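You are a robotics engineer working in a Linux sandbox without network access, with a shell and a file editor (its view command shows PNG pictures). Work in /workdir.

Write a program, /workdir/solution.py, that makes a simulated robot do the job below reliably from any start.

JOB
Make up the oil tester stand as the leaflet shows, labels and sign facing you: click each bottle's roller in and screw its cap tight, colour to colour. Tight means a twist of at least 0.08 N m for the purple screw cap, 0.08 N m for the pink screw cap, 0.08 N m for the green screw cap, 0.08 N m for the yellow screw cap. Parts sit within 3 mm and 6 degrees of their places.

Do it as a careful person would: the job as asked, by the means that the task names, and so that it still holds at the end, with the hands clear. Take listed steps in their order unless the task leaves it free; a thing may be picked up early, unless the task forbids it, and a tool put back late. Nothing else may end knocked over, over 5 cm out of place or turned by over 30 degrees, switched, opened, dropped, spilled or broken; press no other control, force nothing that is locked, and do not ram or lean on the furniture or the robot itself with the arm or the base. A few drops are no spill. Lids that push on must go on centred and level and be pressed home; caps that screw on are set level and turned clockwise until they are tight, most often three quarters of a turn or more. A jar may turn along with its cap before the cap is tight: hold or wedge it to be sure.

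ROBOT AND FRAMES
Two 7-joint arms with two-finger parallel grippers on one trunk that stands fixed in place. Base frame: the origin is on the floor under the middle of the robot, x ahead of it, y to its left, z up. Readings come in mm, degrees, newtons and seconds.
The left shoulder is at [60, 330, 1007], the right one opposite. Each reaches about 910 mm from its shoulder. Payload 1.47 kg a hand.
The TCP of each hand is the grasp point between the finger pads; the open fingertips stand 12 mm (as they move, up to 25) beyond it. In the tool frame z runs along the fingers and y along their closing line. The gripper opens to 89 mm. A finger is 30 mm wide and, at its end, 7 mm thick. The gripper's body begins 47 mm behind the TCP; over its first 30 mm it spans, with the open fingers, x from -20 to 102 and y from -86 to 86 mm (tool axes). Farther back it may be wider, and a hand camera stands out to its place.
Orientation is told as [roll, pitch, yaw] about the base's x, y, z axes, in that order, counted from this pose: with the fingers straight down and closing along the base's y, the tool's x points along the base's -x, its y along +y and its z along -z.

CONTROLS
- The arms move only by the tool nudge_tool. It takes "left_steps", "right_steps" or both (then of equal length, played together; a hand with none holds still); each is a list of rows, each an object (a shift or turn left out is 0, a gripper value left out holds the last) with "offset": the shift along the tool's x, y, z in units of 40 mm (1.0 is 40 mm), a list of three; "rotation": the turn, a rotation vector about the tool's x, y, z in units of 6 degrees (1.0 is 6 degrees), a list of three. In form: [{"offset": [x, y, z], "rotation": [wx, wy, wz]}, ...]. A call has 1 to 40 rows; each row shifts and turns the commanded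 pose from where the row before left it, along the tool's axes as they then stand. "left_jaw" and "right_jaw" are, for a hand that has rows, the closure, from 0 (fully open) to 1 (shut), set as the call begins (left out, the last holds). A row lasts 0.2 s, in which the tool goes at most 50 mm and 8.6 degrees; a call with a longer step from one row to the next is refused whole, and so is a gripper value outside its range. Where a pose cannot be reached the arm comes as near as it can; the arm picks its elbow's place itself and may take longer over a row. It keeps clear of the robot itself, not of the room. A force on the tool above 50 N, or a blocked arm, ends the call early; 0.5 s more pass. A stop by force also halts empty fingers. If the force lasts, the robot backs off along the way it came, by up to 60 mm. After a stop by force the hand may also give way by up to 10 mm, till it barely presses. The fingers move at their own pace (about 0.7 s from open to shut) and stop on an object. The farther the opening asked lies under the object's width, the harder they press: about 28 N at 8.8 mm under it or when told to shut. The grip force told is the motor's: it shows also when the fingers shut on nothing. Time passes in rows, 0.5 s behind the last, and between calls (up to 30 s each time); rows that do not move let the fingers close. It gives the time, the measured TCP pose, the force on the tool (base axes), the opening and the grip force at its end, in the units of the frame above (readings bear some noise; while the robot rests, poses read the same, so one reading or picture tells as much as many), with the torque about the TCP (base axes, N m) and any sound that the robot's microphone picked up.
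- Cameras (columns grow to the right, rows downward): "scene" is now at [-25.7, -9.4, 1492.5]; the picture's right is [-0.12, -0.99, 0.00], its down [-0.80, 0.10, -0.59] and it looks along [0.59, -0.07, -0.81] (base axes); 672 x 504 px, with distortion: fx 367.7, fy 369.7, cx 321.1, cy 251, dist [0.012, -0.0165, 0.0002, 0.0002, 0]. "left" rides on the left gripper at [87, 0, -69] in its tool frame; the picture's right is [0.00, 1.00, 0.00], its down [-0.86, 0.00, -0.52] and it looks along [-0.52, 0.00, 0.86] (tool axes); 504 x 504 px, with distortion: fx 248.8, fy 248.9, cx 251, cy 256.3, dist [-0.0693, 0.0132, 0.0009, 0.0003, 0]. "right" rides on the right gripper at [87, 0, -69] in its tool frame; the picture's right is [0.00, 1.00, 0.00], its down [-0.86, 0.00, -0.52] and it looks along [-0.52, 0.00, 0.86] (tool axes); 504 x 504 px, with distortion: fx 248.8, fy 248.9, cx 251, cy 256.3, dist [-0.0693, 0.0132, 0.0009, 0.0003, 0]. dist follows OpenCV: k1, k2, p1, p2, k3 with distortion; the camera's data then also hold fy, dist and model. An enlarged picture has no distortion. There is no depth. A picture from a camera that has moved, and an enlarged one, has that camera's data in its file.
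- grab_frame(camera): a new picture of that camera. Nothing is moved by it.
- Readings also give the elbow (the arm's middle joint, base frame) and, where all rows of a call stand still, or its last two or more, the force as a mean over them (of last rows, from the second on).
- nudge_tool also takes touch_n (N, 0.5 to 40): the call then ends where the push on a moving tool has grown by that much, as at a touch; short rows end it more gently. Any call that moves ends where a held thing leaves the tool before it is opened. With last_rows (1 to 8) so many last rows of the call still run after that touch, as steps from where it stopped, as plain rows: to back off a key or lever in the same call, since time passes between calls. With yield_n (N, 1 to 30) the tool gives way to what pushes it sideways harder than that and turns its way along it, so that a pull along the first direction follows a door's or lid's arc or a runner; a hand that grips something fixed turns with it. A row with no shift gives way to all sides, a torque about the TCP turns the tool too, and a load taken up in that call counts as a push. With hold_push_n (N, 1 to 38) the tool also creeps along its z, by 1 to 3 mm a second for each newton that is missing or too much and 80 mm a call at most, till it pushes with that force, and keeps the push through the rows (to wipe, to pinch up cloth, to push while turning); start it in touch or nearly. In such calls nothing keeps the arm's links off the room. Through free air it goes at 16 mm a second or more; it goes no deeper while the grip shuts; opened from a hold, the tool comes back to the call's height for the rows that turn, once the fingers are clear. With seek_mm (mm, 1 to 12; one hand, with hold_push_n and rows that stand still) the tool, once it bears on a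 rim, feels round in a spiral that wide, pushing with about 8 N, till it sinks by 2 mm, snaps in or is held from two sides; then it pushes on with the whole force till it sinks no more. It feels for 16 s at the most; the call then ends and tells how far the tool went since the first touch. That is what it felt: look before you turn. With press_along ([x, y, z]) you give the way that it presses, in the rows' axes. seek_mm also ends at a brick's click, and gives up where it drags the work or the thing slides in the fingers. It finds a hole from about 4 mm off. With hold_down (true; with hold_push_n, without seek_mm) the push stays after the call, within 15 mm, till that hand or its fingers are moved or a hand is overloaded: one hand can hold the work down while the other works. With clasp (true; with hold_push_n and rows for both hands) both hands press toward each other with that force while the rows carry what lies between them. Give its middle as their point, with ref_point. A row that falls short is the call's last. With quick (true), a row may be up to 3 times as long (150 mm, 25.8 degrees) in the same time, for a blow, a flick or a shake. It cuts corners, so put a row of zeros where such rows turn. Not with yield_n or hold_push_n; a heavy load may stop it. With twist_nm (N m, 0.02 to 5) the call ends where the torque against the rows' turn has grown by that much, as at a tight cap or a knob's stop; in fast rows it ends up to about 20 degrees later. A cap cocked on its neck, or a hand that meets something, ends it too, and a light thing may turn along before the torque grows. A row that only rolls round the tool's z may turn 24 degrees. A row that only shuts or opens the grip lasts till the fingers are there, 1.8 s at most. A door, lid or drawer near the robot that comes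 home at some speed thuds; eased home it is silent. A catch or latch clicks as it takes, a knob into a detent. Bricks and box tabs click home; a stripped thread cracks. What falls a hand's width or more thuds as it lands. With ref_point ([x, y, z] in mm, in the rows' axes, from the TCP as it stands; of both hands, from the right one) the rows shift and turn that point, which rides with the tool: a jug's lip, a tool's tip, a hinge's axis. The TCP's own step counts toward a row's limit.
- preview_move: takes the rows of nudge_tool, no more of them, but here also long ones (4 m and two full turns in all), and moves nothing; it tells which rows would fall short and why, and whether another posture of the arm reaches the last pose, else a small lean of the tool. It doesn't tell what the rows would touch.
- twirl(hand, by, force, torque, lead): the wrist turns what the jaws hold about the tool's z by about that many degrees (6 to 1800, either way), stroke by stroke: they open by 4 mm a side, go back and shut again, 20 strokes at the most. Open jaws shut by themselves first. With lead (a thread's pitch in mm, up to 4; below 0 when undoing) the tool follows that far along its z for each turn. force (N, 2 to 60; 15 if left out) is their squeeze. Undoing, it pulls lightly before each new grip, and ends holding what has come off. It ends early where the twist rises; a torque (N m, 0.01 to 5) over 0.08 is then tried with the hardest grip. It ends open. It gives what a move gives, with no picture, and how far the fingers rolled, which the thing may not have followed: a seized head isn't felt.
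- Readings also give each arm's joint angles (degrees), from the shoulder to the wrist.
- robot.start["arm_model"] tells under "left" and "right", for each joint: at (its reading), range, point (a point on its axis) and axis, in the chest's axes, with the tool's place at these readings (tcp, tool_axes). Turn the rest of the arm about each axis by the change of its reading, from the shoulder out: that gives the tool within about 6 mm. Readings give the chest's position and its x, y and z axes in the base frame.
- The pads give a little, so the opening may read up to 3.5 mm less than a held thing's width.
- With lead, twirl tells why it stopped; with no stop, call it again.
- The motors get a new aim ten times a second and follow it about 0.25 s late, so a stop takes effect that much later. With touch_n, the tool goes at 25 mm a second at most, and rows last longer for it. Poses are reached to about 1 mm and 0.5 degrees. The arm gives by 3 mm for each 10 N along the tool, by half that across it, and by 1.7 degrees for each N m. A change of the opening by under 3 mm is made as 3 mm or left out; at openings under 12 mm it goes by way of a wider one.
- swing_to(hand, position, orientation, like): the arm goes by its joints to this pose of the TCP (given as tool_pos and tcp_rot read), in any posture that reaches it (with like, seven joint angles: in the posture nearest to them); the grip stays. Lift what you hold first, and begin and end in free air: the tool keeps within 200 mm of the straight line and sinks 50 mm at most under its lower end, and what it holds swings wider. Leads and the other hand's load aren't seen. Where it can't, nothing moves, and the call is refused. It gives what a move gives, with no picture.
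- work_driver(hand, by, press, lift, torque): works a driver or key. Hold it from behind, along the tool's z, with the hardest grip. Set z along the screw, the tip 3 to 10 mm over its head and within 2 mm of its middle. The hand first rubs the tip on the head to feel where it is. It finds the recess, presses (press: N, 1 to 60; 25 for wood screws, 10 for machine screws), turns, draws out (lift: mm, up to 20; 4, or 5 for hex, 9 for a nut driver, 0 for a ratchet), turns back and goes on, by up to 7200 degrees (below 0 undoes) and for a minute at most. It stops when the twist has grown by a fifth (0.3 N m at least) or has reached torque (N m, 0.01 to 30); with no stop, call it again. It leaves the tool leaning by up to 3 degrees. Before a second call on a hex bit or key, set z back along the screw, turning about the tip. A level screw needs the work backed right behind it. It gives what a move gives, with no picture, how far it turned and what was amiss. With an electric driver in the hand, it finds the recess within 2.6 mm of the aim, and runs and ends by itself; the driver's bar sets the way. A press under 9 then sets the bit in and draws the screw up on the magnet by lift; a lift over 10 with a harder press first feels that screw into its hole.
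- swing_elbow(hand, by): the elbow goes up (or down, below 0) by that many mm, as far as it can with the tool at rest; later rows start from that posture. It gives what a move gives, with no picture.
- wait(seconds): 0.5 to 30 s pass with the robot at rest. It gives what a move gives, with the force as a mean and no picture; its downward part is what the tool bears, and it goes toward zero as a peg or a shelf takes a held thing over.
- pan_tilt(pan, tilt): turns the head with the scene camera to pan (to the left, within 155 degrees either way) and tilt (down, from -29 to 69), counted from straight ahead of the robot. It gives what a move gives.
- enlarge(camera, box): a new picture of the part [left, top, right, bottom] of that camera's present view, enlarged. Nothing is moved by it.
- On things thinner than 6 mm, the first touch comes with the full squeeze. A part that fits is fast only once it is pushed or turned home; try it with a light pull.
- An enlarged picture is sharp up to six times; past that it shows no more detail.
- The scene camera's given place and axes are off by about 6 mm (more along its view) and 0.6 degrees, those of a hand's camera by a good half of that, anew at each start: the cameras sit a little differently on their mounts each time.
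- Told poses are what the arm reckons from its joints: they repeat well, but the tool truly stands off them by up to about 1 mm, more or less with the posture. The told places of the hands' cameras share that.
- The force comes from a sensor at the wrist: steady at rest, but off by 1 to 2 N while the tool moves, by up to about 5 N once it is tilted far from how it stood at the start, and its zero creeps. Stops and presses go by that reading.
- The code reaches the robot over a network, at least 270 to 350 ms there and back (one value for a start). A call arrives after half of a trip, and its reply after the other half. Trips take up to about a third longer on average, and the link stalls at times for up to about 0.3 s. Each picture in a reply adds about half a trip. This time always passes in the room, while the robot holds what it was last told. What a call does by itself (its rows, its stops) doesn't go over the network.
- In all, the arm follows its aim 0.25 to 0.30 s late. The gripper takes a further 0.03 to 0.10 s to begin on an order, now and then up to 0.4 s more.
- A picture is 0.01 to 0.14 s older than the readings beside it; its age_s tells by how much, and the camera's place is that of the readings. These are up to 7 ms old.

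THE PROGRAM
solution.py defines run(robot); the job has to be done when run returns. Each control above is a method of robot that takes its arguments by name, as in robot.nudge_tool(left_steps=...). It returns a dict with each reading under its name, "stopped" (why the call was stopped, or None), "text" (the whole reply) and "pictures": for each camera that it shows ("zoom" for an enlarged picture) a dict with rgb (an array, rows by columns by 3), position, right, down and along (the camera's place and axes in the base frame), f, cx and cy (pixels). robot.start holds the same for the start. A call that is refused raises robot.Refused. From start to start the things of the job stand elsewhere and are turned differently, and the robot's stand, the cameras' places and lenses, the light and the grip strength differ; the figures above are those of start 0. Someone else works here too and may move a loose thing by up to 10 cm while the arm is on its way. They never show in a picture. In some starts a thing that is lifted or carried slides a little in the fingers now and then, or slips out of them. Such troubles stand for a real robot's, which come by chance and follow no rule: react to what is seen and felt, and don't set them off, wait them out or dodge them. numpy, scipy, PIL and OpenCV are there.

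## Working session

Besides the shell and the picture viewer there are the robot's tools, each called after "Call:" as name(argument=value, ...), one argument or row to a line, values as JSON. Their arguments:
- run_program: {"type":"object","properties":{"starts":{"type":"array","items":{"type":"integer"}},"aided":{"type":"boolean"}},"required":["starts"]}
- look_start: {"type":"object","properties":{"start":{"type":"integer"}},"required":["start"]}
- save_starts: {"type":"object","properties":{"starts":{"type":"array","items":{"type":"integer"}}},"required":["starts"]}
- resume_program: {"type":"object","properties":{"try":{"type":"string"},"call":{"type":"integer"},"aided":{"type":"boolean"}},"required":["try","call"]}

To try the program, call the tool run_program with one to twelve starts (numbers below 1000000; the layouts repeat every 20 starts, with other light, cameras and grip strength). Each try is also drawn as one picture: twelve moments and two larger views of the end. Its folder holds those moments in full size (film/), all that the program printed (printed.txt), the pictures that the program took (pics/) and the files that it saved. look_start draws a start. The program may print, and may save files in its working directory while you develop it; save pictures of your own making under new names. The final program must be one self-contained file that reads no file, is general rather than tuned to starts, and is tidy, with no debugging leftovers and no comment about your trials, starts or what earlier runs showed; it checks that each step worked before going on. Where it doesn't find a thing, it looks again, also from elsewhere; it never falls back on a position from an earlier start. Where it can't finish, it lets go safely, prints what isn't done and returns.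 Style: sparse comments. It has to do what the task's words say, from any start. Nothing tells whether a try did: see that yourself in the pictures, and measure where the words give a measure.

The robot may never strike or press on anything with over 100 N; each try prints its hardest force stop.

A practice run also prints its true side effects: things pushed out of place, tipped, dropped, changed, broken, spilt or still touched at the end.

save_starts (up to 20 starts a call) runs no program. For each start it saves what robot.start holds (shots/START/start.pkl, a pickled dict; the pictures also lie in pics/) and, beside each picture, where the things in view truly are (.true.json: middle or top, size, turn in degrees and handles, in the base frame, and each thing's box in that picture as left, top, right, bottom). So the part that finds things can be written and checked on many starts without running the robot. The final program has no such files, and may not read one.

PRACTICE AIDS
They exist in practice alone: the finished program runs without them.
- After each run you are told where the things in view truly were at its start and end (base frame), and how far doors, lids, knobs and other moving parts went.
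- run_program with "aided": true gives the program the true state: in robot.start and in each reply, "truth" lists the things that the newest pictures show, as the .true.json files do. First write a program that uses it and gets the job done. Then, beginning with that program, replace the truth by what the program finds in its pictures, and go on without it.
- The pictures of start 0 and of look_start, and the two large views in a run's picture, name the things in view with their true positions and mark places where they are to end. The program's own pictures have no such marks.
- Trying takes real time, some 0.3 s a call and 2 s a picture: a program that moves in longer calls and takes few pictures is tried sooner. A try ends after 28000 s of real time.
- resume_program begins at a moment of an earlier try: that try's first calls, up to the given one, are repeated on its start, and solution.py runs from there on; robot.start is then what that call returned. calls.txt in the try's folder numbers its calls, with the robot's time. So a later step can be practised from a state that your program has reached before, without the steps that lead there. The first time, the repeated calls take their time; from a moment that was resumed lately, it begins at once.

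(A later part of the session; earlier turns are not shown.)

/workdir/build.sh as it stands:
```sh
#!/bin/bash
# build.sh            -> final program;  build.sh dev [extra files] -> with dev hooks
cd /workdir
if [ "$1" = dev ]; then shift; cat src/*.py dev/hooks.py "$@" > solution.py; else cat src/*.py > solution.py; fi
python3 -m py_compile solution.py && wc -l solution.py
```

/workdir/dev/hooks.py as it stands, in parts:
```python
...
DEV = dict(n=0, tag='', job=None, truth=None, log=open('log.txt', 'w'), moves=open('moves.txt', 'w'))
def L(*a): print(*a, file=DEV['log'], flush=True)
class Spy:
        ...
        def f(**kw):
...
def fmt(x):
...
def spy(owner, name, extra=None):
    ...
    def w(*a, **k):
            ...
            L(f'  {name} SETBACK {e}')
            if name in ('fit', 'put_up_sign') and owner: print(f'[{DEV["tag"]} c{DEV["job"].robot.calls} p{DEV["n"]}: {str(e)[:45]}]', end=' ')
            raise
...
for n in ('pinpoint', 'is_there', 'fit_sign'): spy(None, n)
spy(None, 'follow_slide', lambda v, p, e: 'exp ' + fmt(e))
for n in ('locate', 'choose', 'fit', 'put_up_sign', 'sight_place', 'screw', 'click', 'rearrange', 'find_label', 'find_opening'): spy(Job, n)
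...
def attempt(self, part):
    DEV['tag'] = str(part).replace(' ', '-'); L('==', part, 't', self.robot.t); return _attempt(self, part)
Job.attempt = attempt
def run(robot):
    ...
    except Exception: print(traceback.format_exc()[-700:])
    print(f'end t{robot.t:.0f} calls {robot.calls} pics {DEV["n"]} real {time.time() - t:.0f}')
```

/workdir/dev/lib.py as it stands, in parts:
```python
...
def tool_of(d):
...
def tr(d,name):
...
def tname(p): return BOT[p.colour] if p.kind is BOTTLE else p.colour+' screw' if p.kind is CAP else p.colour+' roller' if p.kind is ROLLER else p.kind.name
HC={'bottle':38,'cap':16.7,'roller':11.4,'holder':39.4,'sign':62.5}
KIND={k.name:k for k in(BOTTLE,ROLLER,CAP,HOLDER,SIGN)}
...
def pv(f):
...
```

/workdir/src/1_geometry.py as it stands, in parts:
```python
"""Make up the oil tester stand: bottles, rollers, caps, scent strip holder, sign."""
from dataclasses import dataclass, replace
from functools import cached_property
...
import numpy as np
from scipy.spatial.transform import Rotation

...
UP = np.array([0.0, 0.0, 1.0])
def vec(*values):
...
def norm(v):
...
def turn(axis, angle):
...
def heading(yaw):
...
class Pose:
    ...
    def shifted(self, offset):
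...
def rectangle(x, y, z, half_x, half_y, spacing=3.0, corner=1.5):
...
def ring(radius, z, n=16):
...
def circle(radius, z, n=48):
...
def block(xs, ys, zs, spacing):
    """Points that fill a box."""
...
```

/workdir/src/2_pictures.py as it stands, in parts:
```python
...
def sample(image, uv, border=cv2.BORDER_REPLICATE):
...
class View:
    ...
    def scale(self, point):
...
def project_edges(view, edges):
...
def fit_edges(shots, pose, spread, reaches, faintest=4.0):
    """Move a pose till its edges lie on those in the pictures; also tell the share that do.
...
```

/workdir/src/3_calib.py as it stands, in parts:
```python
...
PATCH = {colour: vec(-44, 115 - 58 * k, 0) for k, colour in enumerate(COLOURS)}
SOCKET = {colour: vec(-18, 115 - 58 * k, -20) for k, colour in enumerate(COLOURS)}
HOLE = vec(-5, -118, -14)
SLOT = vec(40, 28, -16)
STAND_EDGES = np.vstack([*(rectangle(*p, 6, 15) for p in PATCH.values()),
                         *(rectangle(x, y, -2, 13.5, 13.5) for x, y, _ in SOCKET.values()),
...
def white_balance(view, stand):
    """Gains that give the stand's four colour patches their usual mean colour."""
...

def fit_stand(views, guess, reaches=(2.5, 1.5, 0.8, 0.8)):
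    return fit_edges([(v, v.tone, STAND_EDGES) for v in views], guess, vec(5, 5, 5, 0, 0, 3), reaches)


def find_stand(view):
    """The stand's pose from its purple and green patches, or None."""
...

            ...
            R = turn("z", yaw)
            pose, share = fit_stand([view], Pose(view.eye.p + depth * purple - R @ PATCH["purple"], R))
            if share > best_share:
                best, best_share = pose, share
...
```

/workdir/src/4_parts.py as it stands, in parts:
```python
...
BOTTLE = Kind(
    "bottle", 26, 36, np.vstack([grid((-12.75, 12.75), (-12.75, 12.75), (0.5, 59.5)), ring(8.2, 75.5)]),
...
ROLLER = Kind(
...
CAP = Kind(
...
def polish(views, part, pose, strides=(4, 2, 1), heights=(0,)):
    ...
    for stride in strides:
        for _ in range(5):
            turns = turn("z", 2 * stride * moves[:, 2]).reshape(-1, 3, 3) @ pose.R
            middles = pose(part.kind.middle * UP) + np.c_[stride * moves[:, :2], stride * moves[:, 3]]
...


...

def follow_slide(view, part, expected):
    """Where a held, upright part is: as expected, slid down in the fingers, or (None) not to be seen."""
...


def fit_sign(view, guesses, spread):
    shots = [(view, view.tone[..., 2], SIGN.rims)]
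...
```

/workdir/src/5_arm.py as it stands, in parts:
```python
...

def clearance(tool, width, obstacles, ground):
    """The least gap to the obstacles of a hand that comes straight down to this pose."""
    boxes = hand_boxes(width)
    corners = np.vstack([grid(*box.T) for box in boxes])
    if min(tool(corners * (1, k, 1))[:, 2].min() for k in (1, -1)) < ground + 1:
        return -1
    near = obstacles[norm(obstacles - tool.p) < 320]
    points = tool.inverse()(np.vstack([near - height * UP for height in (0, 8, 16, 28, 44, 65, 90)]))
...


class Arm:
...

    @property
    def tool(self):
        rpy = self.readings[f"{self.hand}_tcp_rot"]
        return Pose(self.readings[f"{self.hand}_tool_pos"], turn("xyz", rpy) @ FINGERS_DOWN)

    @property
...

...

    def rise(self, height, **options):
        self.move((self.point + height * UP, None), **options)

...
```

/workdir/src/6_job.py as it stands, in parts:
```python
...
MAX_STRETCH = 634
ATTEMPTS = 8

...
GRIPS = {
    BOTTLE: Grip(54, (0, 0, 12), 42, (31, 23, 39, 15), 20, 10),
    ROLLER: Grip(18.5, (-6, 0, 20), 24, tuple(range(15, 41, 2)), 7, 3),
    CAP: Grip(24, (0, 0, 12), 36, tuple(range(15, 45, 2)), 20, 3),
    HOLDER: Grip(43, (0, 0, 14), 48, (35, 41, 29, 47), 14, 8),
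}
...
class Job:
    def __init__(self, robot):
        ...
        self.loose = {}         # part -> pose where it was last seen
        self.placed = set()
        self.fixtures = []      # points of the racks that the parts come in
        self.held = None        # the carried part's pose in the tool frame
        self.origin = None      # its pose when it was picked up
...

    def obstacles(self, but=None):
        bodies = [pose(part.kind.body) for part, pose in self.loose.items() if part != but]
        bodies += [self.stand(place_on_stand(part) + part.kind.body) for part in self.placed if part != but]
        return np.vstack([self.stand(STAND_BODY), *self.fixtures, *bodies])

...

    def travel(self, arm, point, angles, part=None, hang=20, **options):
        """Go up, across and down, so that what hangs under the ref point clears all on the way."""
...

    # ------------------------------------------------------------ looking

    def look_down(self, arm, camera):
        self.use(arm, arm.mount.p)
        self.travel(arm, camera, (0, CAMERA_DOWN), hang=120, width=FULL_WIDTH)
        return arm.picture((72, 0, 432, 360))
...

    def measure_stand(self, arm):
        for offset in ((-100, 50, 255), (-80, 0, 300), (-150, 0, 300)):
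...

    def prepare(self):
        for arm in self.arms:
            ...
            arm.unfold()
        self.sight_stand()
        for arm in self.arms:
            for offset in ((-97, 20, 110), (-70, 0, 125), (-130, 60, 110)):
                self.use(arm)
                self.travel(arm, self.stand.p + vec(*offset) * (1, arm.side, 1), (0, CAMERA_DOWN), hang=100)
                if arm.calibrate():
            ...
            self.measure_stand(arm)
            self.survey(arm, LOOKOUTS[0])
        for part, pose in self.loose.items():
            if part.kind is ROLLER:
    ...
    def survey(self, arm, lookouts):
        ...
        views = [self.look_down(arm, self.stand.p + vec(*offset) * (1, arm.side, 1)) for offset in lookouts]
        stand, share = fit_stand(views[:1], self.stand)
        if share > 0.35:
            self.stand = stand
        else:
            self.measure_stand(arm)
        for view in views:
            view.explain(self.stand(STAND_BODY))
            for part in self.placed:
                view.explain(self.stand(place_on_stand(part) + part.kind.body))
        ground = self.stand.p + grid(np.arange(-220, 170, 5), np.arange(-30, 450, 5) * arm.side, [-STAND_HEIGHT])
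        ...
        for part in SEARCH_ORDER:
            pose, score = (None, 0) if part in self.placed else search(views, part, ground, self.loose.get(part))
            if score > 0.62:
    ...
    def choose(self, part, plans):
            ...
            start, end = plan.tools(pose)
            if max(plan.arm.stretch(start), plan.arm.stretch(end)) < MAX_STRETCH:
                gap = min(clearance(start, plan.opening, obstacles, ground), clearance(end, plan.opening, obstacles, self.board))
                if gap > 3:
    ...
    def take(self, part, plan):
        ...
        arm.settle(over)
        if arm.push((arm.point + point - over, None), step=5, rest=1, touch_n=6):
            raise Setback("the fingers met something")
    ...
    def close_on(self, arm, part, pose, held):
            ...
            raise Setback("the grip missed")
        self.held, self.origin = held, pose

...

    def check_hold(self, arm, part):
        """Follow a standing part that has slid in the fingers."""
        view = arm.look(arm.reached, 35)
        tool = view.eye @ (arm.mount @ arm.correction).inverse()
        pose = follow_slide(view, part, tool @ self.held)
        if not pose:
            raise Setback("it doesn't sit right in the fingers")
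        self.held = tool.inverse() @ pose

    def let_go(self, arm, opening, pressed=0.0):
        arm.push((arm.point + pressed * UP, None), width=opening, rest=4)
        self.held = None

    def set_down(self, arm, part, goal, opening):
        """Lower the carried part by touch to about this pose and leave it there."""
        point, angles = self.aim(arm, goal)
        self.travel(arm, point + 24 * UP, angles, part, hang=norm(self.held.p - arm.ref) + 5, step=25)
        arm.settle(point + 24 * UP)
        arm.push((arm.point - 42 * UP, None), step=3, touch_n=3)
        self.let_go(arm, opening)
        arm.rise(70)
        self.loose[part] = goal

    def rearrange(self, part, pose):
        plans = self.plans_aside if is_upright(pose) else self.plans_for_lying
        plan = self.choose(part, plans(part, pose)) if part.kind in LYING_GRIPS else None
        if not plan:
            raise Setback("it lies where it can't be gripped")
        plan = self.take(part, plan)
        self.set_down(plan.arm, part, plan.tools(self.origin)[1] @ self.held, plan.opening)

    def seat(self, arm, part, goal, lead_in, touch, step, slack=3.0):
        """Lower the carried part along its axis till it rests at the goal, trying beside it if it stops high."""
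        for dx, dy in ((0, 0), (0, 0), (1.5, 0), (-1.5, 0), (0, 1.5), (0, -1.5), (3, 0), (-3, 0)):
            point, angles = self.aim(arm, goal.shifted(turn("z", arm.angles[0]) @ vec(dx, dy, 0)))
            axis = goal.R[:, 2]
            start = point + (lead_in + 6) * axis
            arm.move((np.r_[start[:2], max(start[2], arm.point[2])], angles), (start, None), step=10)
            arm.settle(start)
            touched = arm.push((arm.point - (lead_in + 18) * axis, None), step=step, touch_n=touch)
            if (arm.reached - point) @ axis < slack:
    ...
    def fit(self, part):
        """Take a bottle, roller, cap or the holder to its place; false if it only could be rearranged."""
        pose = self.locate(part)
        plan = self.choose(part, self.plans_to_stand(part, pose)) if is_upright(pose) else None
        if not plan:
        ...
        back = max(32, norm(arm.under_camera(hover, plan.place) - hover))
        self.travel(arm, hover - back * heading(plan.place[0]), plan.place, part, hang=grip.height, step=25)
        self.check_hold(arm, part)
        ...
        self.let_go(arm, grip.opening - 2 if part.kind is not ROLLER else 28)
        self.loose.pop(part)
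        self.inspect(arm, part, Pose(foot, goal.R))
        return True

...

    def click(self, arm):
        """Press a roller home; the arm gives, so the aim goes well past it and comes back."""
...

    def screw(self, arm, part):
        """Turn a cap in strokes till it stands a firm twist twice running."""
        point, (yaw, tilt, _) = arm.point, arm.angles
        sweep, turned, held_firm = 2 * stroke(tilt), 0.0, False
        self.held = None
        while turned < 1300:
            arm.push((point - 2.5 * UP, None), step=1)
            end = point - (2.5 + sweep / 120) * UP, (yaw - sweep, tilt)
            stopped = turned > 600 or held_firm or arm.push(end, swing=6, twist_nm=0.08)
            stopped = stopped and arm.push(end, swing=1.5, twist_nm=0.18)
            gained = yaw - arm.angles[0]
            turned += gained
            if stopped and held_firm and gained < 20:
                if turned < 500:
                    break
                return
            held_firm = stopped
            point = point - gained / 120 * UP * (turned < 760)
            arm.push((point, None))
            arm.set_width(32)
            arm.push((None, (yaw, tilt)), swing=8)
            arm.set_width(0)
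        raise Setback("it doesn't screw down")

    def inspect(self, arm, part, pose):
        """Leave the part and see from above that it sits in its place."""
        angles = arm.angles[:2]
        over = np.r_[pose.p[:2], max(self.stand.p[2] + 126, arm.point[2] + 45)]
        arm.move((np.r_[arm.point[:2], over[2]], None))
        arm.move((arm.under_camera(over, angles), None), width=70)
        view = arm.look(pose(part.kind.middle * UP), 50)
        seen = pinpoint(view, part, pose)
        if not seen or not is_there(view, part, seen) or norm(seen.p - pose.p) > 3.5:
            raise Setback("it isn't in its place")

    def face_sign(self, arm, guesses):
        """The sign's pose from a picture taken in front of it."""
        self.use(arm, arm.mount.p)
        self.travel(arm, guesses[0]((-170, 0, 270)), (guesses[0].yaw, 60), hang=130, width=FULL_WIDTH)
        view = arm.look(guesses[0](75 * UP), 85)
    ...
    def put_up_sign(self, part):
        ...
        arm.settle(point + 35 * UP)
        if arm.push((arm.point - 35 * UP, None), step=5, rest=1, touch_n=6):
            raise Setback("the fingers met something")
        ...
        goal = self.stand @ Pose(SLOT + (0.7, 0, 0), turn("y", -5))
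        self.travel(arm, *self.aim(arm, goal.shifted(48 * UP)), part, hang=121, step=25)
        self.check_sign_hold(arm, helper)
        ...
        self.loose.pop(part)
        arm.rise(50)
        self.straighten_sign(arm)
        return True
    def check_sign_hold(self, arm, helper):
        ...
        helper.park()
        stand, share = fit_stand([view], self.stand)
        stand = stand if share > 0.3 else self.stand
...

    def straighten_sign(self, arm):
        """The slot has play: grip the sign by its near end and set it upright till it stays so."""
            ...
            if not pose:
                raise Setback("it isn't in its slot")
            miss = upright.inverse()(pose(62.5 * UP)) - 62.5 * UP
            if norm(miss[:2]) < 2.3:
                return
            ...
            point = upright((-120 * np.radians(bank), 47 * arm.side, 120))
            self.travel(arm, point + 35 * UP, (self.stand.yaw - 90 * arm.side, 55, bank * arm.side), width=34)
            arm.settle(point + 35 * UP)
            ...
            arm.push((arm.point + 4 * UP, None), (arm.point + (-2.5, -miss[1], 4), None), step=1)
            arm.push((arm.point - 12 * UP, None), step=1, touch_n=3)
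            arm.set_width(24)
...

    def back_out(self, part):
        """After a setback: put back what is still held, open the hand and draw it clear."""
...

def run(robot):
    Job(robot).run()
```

View /tmp/a.png

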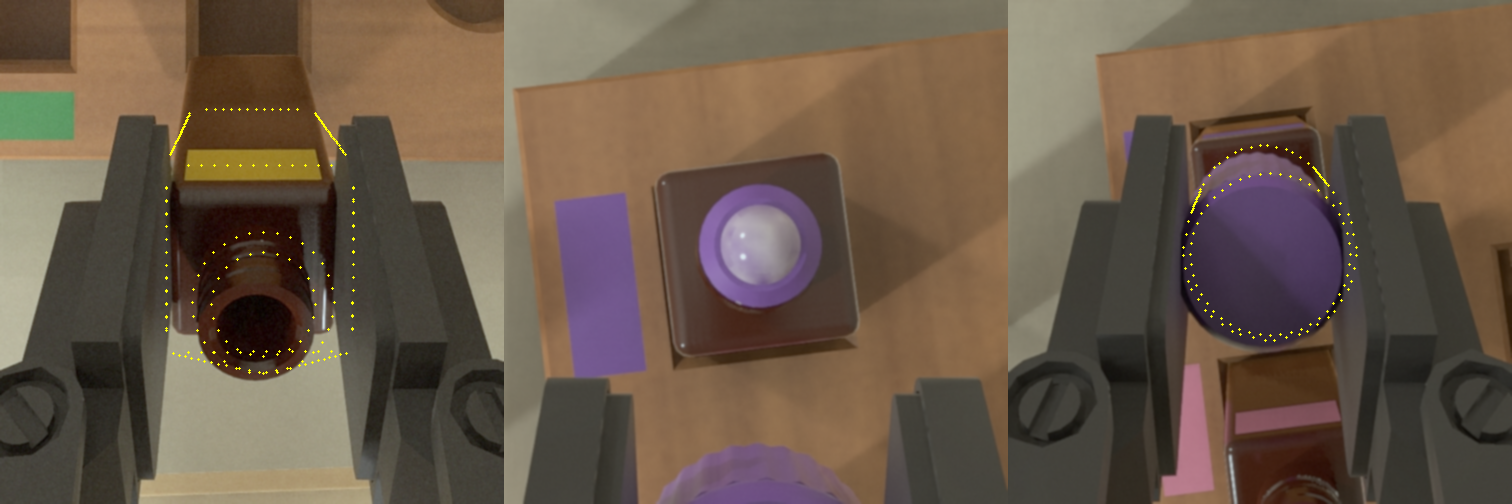

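```bash
cd /workdir
python3 - <<'E'
def sub(s,a,b,n=1):
    assert s.count(a)>=1,a
    return s.replace(a,b)
def between(s,a,b,new):
    i=s.index(a);j=s.index(b,i);return s[:i]+new+s[j:]
s=open('src/1_geometry.py').read()
s=sub(s,"from dataclasses import","from collections import Counter\nfrom dataclasses import")
s=sub(s,"from scipy.spatial.transform","from scipy.spatial.distance import cdist\nfrom scipy.spatial.transform")
open('src/1_geometry.py','w').write(s)

s=open('src/3_calib.py').read()
s=between(s,"STAND_EDGES = np.vstack","STAND_BODY","""PATCH_EDGES = np.vstack([rectangle(*p, 6, 15) for p in PATCH.values()])
SOCKET_EDGES = {colour: rectangle(x, y, -2, 13.5, 13.5) for colour, (x, y, _) in SOCKET.items()}
HOLE_EDGES = circle(16, -2, 40) + HOLE * (1, 1, 0)
SLOT_EDGES = rectangle(*SLOT[:2], -2, 1.5, 61.4, 4, 1.3)
""")
s=between(s,"def fit_stand","def find_stand","""def fit_stand(view, guess, doubt, filled=()):
    \"\"\"The stand's pose near a guess whose height is in this much doubt; filled sockets don't count.\"\"\"
    edges = [PATCH_EDGES, HOLE_EDGES, *(e for colour, e in SOCKET_EDGES.items() if colour not in filled)]
    edges = np.vstack(edges if filled else edges + [SLOT_EDGES])
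    return fit_edges([(view, view.tone, edges)], guess, vec(5, 5, doubt, 0, 0, 3), (2.5, 1.5, 0.8, 0.8))


""")
s=sub(s,"def find_stand(view):","def find_stand(view, level=None, filled=()):")
s=sub(s,"""            pose, share = fit_stand([view], Pose(view.eye.p + depth * purple - R @ PATCH["purple"], R))
""","""            depth, doubt = (view.eye.p[2] - level, 0) if level else (depth, 5)
            pose, share = fit_stand(view, Pose(view.eye.p + depth * purple - R @ PATCH["purple"], R), doubt, filled)
""")
open('src/3_calib.py','w').write(s)

s=open('src/4_parts.py').read()
s=between(s,"def follow_slide","def fit_sign",'''def follow_slide(view, part, held, grip, down):
    """A held part's pose, all in the tool's frame: as it was, slid and swung about the grip, or None."""
    kind, found = part.kind, []
    for drop, swing in product(range(0, int(0.8 * kind.middle), 3), (0, -8, 8, -16, 16, -24, 24)):
        guess = Pose(grip, turn("y", swing)) @ Pose(drop * down - grip) @ held
        pose, share = fit_edges([(view, view.tone, kind.edges)], guess, vec(2, 0.7, 2.5, 0, 3, 0), (1.2, 0.8, 0.5, 0.4))
        uv, normals = project_edges(view, pose(kind.edges(view, pose)))
        normals *= 0.3 * view.scale(pose(kind.middle * UP))
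        contrast = np.tanh(norm(sample(view.tone, uv + normals) - sample(view.tone, uv - normals)) / 20).mean()
        shift = pose(kind.middle * UP) - held(kind.middle * UP)
        swung = norm(pose.R[:, 2] - held.R[:, 2]) > np.radians(4)
        if swung or norm(shift) > 3:
            found.append((contrast - 0.04 - 0.04 * swung, share, pose if swung else held.shifted(shift)))
        else:
            found.append((contrast, share, held.shifted(0.6 * (shift - down * (shift @ down)))))
    _, share, pose = max(found, key=lambda f: f[0])
    return pose if share > 0.5 else None


''')
open('src/4_parts.py','w').write(s)

s=open('src/5_arm.py').read()
s=sub(s,"""def clearance(""","""def hand_points(width):
    half = np.vstack([block(*box.T, 35) for box in hand_boxes(width)])
    return np.vstack([half, half * (1, -1, 1)])


def clearance(""")
s=between(s,"    boxes = hand_boxes(width)\n    corners","    near = obstacles","""    if tool(hand_points(width))[:, 2].min() < ground + 1:
        return -1
    boxes = hand_boxes(width)
""")
s=sub(s,"""    def rise(self""","""    def lower(self, depth, step, touch, axis=UP):
        \"\"\"Go down by this much at most; true if a touch ended it.\"\"\"
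        return self.push((self.point - depth * axis, None), step=step, rest=1, touch_n=touch)

    def rise(self""")
open('src/5_arm.py','w').write(s)

s=open('src/6_job.py').read()
s=sub(s,"ATTEMPTS = 8","ATTEMPTS = 12")
s=sub(s,"BOTTLE: Grip(54, (0, 0, 12), 42,","BOTTLE: Grip(48, (0, 0, 12), 40,")
s=sub(s,"HOLDER: Grip(43,","HOLDER: Grip(40,")
s=sub(s,"""        self.placed = set()
""","""        self.delivered = set()  # brought to their places, whatever came of it
        self.secured = set()    # felt to be seated, clicked or tight
        self.placed = set()     # also seen to be so
        self.turned = Counter()
""")
s=sub(s,"""    def obstacles(self""","""    @property
    def filled(self):
        return [colour for colour, bottle in BOTTLES.items() if bottle in self.delivered]

    def obstacles(self""")
s=sub(s,"part.kind.body) for part in self.placed if part != but]","part.kind.body) for part in self.delivered if part != but]")
s=between(s,"    def travel(","    # ------------------------------------------------------------ looking",'''    def travel(self, arm, point, angles, part=None, **options):
        """Go up, across and down, high enough for the hand and what it carries to clear all on the way."""
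        start, angles, obstacles = arm.point, np.r_[angles, 0][:3], self.obstacles(but=part)
        obstacles = obstacles[obstacles[:, 2] > self.board + 5]
        bodies = [(hand_points(max(arm.width, options.get("width", 0))), 30, 16)]
        if self.held:
            bodies.append((self.held(part.kind.body), 18, 14))
        level = min(start[2], point[2])
        for share in np.linspace(0, 1, 6 + int(norm(point - start) / 20)):
            R = lean(*(arm.angles + share * (angles - arm.angles)))
            tool = Pose((start + share * (point - start)) * (1, 1, 0) - R @ arm.ref, R)
            for points, radius, gap in bodies:
                points = tool(points)
                below = np.where(cdist(points[:, :2], obstacles[:, :2]) < radius, obstacles[:, 2], self.board).max(1)
                level = max(level, gap + np.max(below - points[:, 2]))
        arm.move((np.r_[start[:2], max(level, start[2])], None), (None, None),
                 (np.r_[point[:2], max(level, point[2])], angles), (None, None), (point, None), **options)

''')
s=s.replace(", hang=120","").replace(", hang=100","").replace(", hang=130","").replace(", hang=121","").replace(", hang=grip.height","").replace(", hang=norm(self.held.p - arm.ref) + 5","")
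s=between(s,"    def measure_stand","    def prepare",'''    def measure_stand(self, arm, level=None):
        for offset in ((-100, 50, 255), (-80, 0, 300), (-150, 0, 300)):
            view = self.look_down(arm, self.stand.p + vec(*offset) * (1, arm.side, 1))
            stand = find_stand(view, level, self.filled)
            if stand:
                self.stand = stand
                arm.balance = arm.balance * white_balance(view, stand)
                return
        raise Setback("the stand isn't to be seen")

''')
s=sub(s,"""        self.sight_stand()
        for arm in self.arms:
""","""        self.sight_stand()
        levels = []
        for arm in self.arms:
""")
s=sub(s,"""            self.survey(arm, LOOKOUTS[0])
""","""            levels.append(self.stand.p[2])
            self.stand.p[2] = np.mean(levels)
            self.survey(arm, LOOKOUTS[0])
""")
s=sub(s,"""        stand, share = fit_stand(views[:1], self.stand)
        if share > 0.35:
            self.stand = stand
        else:
            self.measure_stand(arm)
""","""        stand, share = fit_stand(views[0], self.stand, 0, self.filled)
        if share > 0.55:
            self.stand = stand
        else:
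            self.measure_stand(arm, self.stand.p[2])
""")
s=sub(s,"            for part in self.placed:\n                view.explain","            for part in self.delivered:\n                view.explain")
s=sub(s,"if part in self.placed else search","if part in self.delivered else search")
s=sub(s,"""            if max(plan.arm.stretch(start), plan.arm.stretch(end)) < MAX_STRETCH:
""","""            if all(plan.arm.stretch(t) < MAX_STRETCH and plan.arm.stretch(t.shifted(50 * UP)) < MAX_STRETCH + 8 for t in (start, end)):
""")
s=sub(s,"""        if arm.push((arm.point + point - over, None), step=5, rest=1, touch_n=6):""","""        if arm.lower(over[2] - point[2], 5, 6):""")
s=s.replace("if arm.push((arm.point - 35 * UP, None), step=5, rest=1, touch_n=6):","if arm.lower(35, 5, 6):")
s=sub(s,"arm.push((arm.point - 12 * UP, None), step=1, touch_n=3)","arm.lower(12, 1, 3)")
s=between(s,"    def check_hold","    def click",'''    def check_hold(self, arm, part):
        """Follow a standing part that has slid in the fingers; true if it has."""
        view = arm.look(arm.reached, 35)
        view.eye = arm.mount @ arm.correction
        before, seen = self.held, follow_slide(view, part, self.held, arm.ref, -UP @ arm.tool.R)
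        if not seen:
            raise Setback("it doesn't sit right in the fingers")
        self.held = seen
        return norm(seen.p - before.p) > 3

    def let_go(self, arm, opening):
        arm.set_width(opening)
        self.held = None

    def set_down(self, arm, part, goal, opening):
        """Lower the carried part by touch to about this pose and leave it there."""
        point, angles = self.aim(arm, goal)
        self.travel(arm, point + 24 * UP, angles, part, step=25)
        arm.settle(point + 24 * UP)
        arm.lower(45, 3, 3)
        self.let_go(arm, opening)
        self.delivered.discard(part)
        self.loose[part] = goal
        arm.rise(60)

    def rearrange(self, part):
        """Bring a part, or else a neighbour that is in its way, to where it is easier to grip."""
        middles = {other: pose(other.kind.middle * UP) for other, pose in self.loose.items()}
        for other in sorted(middles, key=lambda p: norm(middles[p] - middles[part])):
            if other.kind in LYING_GRIPS and norm(middles[other] - middles[part]) < 130:
                pose = self.loose[part] if other == part else self.locate(other)
                plan = self.choose(other, (self.plans_aside if is_upright(pose) else self.plans_for_lying)(other, pose))
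                if plan:
                    plan = self.take(other, plan)
                    self.set_down(plan.arm, other, plan.tools(self.origin)[1] @ self.held, plan.opening)
                    return
        raise Setback("it lies where it can't be gripped")

    def seat(self, arm, part, goal, lead_in, touch, step):
        """Lower the carried part along its axis till it rests at the goal, trying beside it if it stops high."""
        axis, height = goal.R[:, 2], lead_in + 6
        self.delivered.add(part)
        self.loose.pop(part, None)
        for dx, dy in ((0, 0), (0, 0), *ring(1.3, 0, 6)[:, :2], *ring(2.8, 0, 8)[:, :2]):
            point, angles = self.aim(arm, goal.shifted((dx, dy, 0)))
            start = point + height * axis
            arm.move((np.r_[start[:2], max(start[2], arm.point[2])], angles), (start, None), step=10)
            arm.settle(start)
            if not arm.lower(height + touch + 14, step, touch, axis):
                raise Setback("it found no seat")
            height = (arm.reached - point) @ axis + 1.5
            if height < 4.5:
                return
            arm.push((arm.point + 1.5 * axis, None))
            # A cap may have caught the thread, and then would lift its bottle.
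            if part.kind is CAP and height < 12:
                continue
            if part.kind is not SIGN and self.check_hold(arm, part):
                arm.rise(lead_in, step=5)
                height = lead_in + 6
        if part.kind is CAP:
            self.held = None
        else:
            arm.rise(lead_in, step=5)
        raise Setback("it won't go in")

    # ------------------------------------------------------------ the steps

    def fit(self, part):
        """Take a bottle, roller, cap or the holder to its place; false if it only could be rearranged."""
        if part in self.delivered and self.resume(part):
            return True
        pose = self.locate(part)
        plan = self.choose(part, self.plans_to_stand(part, pose)) if is_upright(pose) else None
        if not plan:
            self.rearrange(part)
            return False
        plan = self.take(part, plan)
        arm, grip = plan.arm, GRIPS[part.kind]
        goal = plan.tools(self.origin)[1] @ self.held
        proud = {ROLLER: 1.2, CAP: 6}.get(part.kind, 0) * UP
        arm.rise(16, step=6)

        hover = goal.p + proud + (grip.lead_in + grip.height + 28) * UP
        back = max(32, norm(arm.under_camera(hover, plan.place) - hover))
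        self.travel(arm, hover - back * heading(plan.place[0]), plan.place, part, step=25)
        self.check_hold(arm, part)
        foot = self.sight_place(arm, part)
        self.seat(arm, part, Pose(foot + proud, goal.R), grip.lead_in, grip.touch, 1.5 if part.kind is ROLLER else 2.5)
        self.secure(arm, part)
        if not self.inspect(arm, part, Pose(foot, goal.R), plan.place):
            raise Setback("it isn't in its place")
        return True

    def resume(self, part):
        """Finish a part that an earlier attempt left or lost at its place; false if it isn't there."""
        self.loose[part] = pose = self.stand @ Pose(place_on_stand(part))
        plan = self.choose(part, [replace(plan, pick=plan.place) for plan in self.plans_to_stand(part, pose)])
        there = plan and self.inspect(plan.arm, part, pose, plan.place)
        if there and part.kind in (ROLLER, CAP) and part not in self.secured:
            self.take(part, plan)
            self.held = None
            self.secure(plan.arm, part)
        del self.loose[part]
        if not there:
            self.forget(part)
        return there

    def forget(self, part):
        for record in (self.delivered, self.secured, self.placed):
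            record.discard(part)
        self.turned[part] = 0

    def sight_place(self, arm, part):
        """Where the part's foot is to end, measured from the hand's present pose."""
        foot = self.stand(place_on_stand(part))
        if part.kind in (BOTTLE, HOLDER):
            stand, share = fit_stand(arm.look(np.r_[foot[:2], self.stand.p[2]], 110), self.stand, 1, self.filled)
            if share < 0.35:
                raise Setback("the stand has moved")
            return np.r_[stand(place_on_stand(part))[:2], foot[2]]
        bottle, pose = BOTTLES[part.colour], self.stand @ Pose(SOCKET[part.colour])
        view = arm.look(pose(60 * UP), 35)
        pose = pinpoint(view, bottle, pose, 4)
        if not pose:
            self.placed.discard(bottle)
            raise Setback("its bottle has moved")
        return np.r_[pose.p[:2], foot[2]]

    def secure(self, arm, part):
        if part.kind is ROLLER:
            self.click(arm)
        if part.kind is CAP:
            self.screw(arm, part)
        self.secured.add(part)
        self.let_go(arm, 28 if part.kind is ROLLER else GRIPS[part.kind].opening - 2)

''')
s=between(s,"    def screw","    def face_sign",'''    def screw(self, arm, part):
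        """Turn a cap in strokes till it stands a firm twist twice running."""
        point, (yaw, tilt, _) = arm.point, arm.angles
        sweep, held_firm = 2 * stroke(tilt), False
        self.held = None
        while self.turned[part] < 1300:
            arm.push((point - 2.5 * UP, None), step=1)
            end = point - (2.5 + sweep / 120) * UP, (yaw - sweep, tilt)
            stopped = self.turned[part] > 600 or held_firm or arm.push(end, swing=6, twist_nm=0.08)
            stopped = stopped and arm.push(end, swing=1.5, twist_nm=0.18)
            gained = yaw - arm.angles[0]
            self.turned[part] += gained
            if stopped and held_firm and gained < 20:
                if self.turned[part] < 500:
                    break
                return
            held_firm = stopped
            point = point - gained / 120 * UP * (self.turned[part] < 760)
            arm.push((point, None))
            arm.set_width(32)
            arm.push((None, (yaw, tilt)), swing=8)
            arm.set_width(0)
        raise Setback("it doesn't screw down")

    def inspect(self, arm, part, pose, angles):
        """See from above whether the part sits in its place."""
        self.use(arm, GRIPS[part.kind].ref)
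        over = np.r_[pose.p[:2], self.stand.p[2] + 126]
        if arm.point[2] < over[2] - 5:
            arm.rise(over[2] - arm.point[2])
        self.travel(arm, arm.under_camera(over, angles), angles, width=70)
        view = arm.look(pose(part.kind.middle * UP), 50)
        seen = pinpoint(view, part, pose)
        return bool(seen) and is_there(view, part, seen) and norm(seen.p - pose.p) < 3.5

''')
s=sub(s,"""        pose = self.locate(part)
        arm, helper = self.arms if""","""        if part in self.delivered:
            self.straighten_sign(part, self.arms[0])
            return True
        pose = self.locate(part)
        arm, helper = self.arms if""")
s=sub(s,"""        self.loose.pop(part)
        arm.rise(50)
        self.straighten_sign(arm)""","""        arm.rise(50)
        self.straighten_sign(part, arm)""")
s=sub(s,"def straighten_sign(self, arm):","def straighten_sign(self, part, arm):")
s=sub(s,"""        for _ in range(5):
            upright""","""        for allowed in (2.2, 2.3, 2.4, 2.6, 2.8):
            upright""")
s=sub(s,"if norm(miss[:2]) < 2.3:","if norm(miss[:2]) < allowed:")
s=sub(s,"""                raise Setback("it isn't in its slot")""","""                self.forget(part)
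                raise Setback("it isn't in its slot")""")
s=sub(s,"bank * arm.side), width=34)","bank * arm.side), part, width=34)")
s=sub(s,"stand, share = fit_stand([view], self.stand)","stand, share = fit_stand(view, self.stand, 1, self.filled)")
s=between(s,"    def back_out","def run(robot)",'''    def back_out(self):
        """Put back what is still held, open the hand and draw it clear."""
        for arm in self.arms:
            if norm(arm.tcp - arm.home) > 5:
                with suppress(Setback):
                    if self.held and arm.width > 1.0:
                        self.set_down(arm, self.carried, self.origin, arm.width + 14)
                with suppress(Setback):
                    self.let_go(arm, arm.width + 12 if arm.width < 40 else arm.width)
                    arm.park()

    def is_due(self, part):
        before = {ROLLER: BOTTLES, CAP: ROLLERS}.get(part.kind)
        return part not in self.placed and (not before or {before[part.colour], BOTTLES[part.colour]} <= self.delivered)

    def attempt(self, part):
        for arm in self.arms:
            arm.heard = ""
        if (self.put_up_sign if part.kind is SIGN else self.fit)(part):
            self.placed.add(part)

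    def run(self):
        try:
            self.prepare()
        except Setback as setback:
            print(f"Nothing is done: {setback}.")
            return
        attempts, setbacks = Counter(), {}
        while part := next((p for p in LEAFLET_ORDER if self.is_due(p) and attempts[p] < ATTEMPTS), None):
            attempts[part] += 1
            try:
                self.attempt(part)
            except Setback as setback:
                setbacks[part] = setback
                self.back_out()
        self.back_out()
        for part in LEAFLET_ORDER:
            if part not in self.placed:
                print(f"Not done: the {part}; {setbacks.get(part, 'it could not be begun')}.")


''')
s=sub(s,"self.held, self.origin = held, pose","self.carried, self.held, self.origin = part, held, pose")
s=sub(s,"""        self.held = None        # the carried part's pose in the tool frame""","""        self.carried = None
        self.held = None        # the carried part's pose in the tool frame""")
open('src/6_job.py','w').write(s)
s=open('src/1_geometry.py').read()
s=sub(s,"from dataclasses import","from contextlib import suppress\nfrom dataclasses import")
open('src/1_geometry.py','w').write(s)

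s=open('dev/hooks.py').read()
s=sub(s,"spy(None, 'follow_slide', lambda v, p, e: 'exp ' + fmt(e))","spy(None, 'follow_slide', lambda v, p, e, *r: 'exp ' + fmt(e))\nspy(Job, 'resume'); spy(Job, 'inspect')")
open('dev/hooks.py','w').write(s)
E
./build.sh dev; cd dev; cat > u5.py <<'E'
from lib import *
from multiprocessing import Pool
def one(f):
    name=f.split('/')[-1].split('_')[1];kind=KIND[name.split('-')[-1]];part=Part(kind,name.split('-')[0] if '-' in name else 'yellow')
    v=pv(f);t=tr(v.d,tname(part))
    if not t or not v.d['held']: return
    T=tool_of(v.d);held=Pose(*v.d['held']);v.eye=Pose(*v.d['mount'])@Pose(*v.d['corr']);t0=time.time()
    p=follow_slide(v,part,held,vec(*GRIPS[kind].ref),-UP@T.R);h=HC[kind.name]*UP;c=vec(*t['centre'])
    e0=(T@held)(h)-c
    if p is None: return f'{f[14:]} NONE e0 {e0} tilt {t["tilt"]}'
    e=(T@p)(h)-c;tilt=np.degrees(np.arccos((T@p).R[2,2]))
    if norm(e)>2.7 or norm(e0)>2.7 or abs(tilt-t['tilt'])>2.5 or t['tilt']>2: return f'{f[14:]} e {e} e0 {e0} tilt {tilt:.1f} {t["tilt"]} {time.time()-t0:.1f}s'
if __name__=='__main__':
    F=sorted(glob.glob(f'/workdir/runs/{sys.argv[1]}_*/*check_hold.pkl'))
    with Pool(os.cpu_count()) as P: R=P.map(one,F)
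    print(len(F));print('\n'.join(r for r in R if r))
E
nproc; OMP_NUM_THREADS=1 timeout 550 python3 u5.py '03[0-2]'
```

```text
1487 solution.py
2
206
031_start0/028_pink-bottle_check_hold.pkl e [-1.44  0.76 -0.71] e0 [-1.37  0.7  15.2 ] tilt 0.2 5 0.5s
031_start0/071_yellow-roller_check_hold.pkl e [-1.67  0.56 -4.28] e0 [ 0.3  -0.51  0.43] tilt 0.1 0 0.3s
031_start16/043_purple-roller_check_hold.pkl e [-0.41 -0.52  0.23] e0 [-0.83 -0.52  0.23] tilt 0.5 3 0.2s
031_start16/088_yellow-roller_check_hold.pkl e [-1.51  0.66 -4.81] e0 [ 0.21 -0.31 -0.37] tilt 0.2 0 0.3s
031_start2/112_purple-cap_check_hold.pkl e [-0.52  0.22  0.09] e0 [-0.42  0.66 -0.7 ] tilt 4.2 4 0.2s
031_start8/050_yellow-bottle_check_hold.pkl e [-0.89  0.56 -0.16] e0 [0.27 0.52 4.84] tilt 0.3 1 0.7s
031_start9/025_pink-bottle_check_hold.pkl e [-1.1   0.47 -0.7 ] e0 [-0.71  0.42  3.19] tilt 0.4 0 0.5s
031_start9/138_purple-cap_check_hold.pkl e [ 0.73  0.13 -1.51] e0 [ 0.88  0.92 -1.51] tilt 0.3 3 0.2s
032_start2/019_purple-bottle_check_hold.pkl e [-0.68  0.1  -0.98] e0 [-0.27  0.12  4.42] tilt 0.1 0 0.5s
032_start2/026_pink-bottle_check_hold.pkl e [-0.27 -0.05 -0.39] e0 [0.7  0.01 6.67] tilt 0.4 1 0.5s
032_start2/103_yellow-bottle_check_hold.pkl e [ 0.37 -0.7   1.01] e0 [-1.41 -0.69 14.89] tilt 15.2 17 0.5s
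032_start2/105_yellow-bottle_check_hold.pkl e [-1.21  1.1   0.48] e0 [-1.48  1.12  0.48] tilt 0.1 16 0.6s
032_start2/106_yellow-bottle_check_hold.pkl e [-1.04  0.61  0.08] e0 [-0.86  0.74  0.08] tilt 0.1 16 0.5s
032_start2/107_yellow-bottle_check_hold.pkl e [-6.25 -0.02  0.43] e0 [ 0.3  -0.02  0.58] tilt 13.4 16 0.4s
032_start2/108_yellow-bottle_check_hold.pkl e [1.53 0.12 0.7 ] e0 [0.97 0.31 0.7 ] tilt 0.1 16 0.6s
032_start2/109_yellow-bottle_check_hold.pkl e [2.05 1.01 0.15] e0 [1.15 1.1  0.15] tilt 0.3 16 0.5s
032_start2/110_yellow-bottle_check_hold.pkl e [ 1.95 -0.21  0.54] e0 [ 1.94 -0.25  0.54] tilt 0.3 16 0.4s
032_start2/111_yellow-bottle_check_hold.pkl e [ 2.47  0.17 -0.16] e0 [ 2.33  0.11 -0.16] tilt 0.3 16 0.4s
032_start2/112_yellow-bottle_check_hold.pkl e [ 4.19 -0.02  0.54] e0 [ 3.86 -0.24  0.54] tilt 0.3 16 0.5s
032_start2/116_purple-roller_check_hold.pkl e [ 0.51 -0.22 -1.07] e0 [ 0.09 -0.07 -1.07] tilt 0.1 3 0.2s/workdir/dev/u5.py:11: RuntimeWarning: invalid value encountered in arccos
  e=(T@p)(h)-c;tilt=np.degrees(np.arccos((T@p).R[2,2]))
```

```bash
cd /workdir; python3 - <<'E'
s=open('src/4_parts.py').read()
s=s.replace("found.append((contrast - 0.04 - 0.04 * swung, share,","found.append((contrast - (1 + swung) * 1.5 / kind.middle, share,")
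open('src/4_parts.py','w').write(s)
s=open('dev/hooks.py').read()
s=s.replace("""print(f'[{DEV["tag"]} c{DEV["job"].robot.calls} p{DEV["n"]}: {str(e)[:45]}]', end=' ')""","""DEV.setdefault('sb', []).append(f'[{DEV["tag"]} p{DEV["n"]}: {str(e).split("): ")[-1][:22]}]')""")
s=s.replace("""    print(f'end t""","""    print(*DEV.get('sb', [])[:7], '...%d' % len(DEV['sb']) if len(DEV.get('sb', [])) > 7 else '', f'end t""")
s=s.replace("""L('==', part, 't', self.robot.t)""","""L('==', part, 't', self.robot.t, 'stand', fmt(self.stand))""")
open('dev/hooks.py','w').write(s)
E
./build.sh dev; cd dev; OMP_NUM_THREADS=1 python3 u5.py '031' 2>/dev/null
```

```text
1487 solution.py
139
031_start0/028_pink-bottle_check_hold.pkl e [-1.44  0.76 -0.71] e0 [-1.37  0.7  15.2 ] tilt 0.2 5 0.5s
031_start16/043_purple-roller_check_hold.pkl e [-0.41 -0.52  0.23] e0 [-0.83 -0.52  0.23] tilt 0.5 3 0.2s
031_start2/112_purple-cap_check_hold.pkl e [-0.52  0.22  0.09] e0 [-0.42  0.66 -0.7 ] tilt 4.2 4 0.3s
031_start8/050_yellow-bottle_check_hold.pkl e [-0.89  0.56 -0.16] e0 [0.27 0.52 4.84] tilt 0.3 1 0.5s
031_start9/025_pink-bottle_check_hold.pkl e [-1.1   0.47 -0.7 ] e0 [-0.71  0.42  3.19] tilt 0.4 0 0.5s
031_start9/138_purple-cap_check_hold.pkl e [ 0.73  0.13 -1.51] e0 [ 0.88  0.92 -1.51] tilt 0.3 3 0.2s
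```

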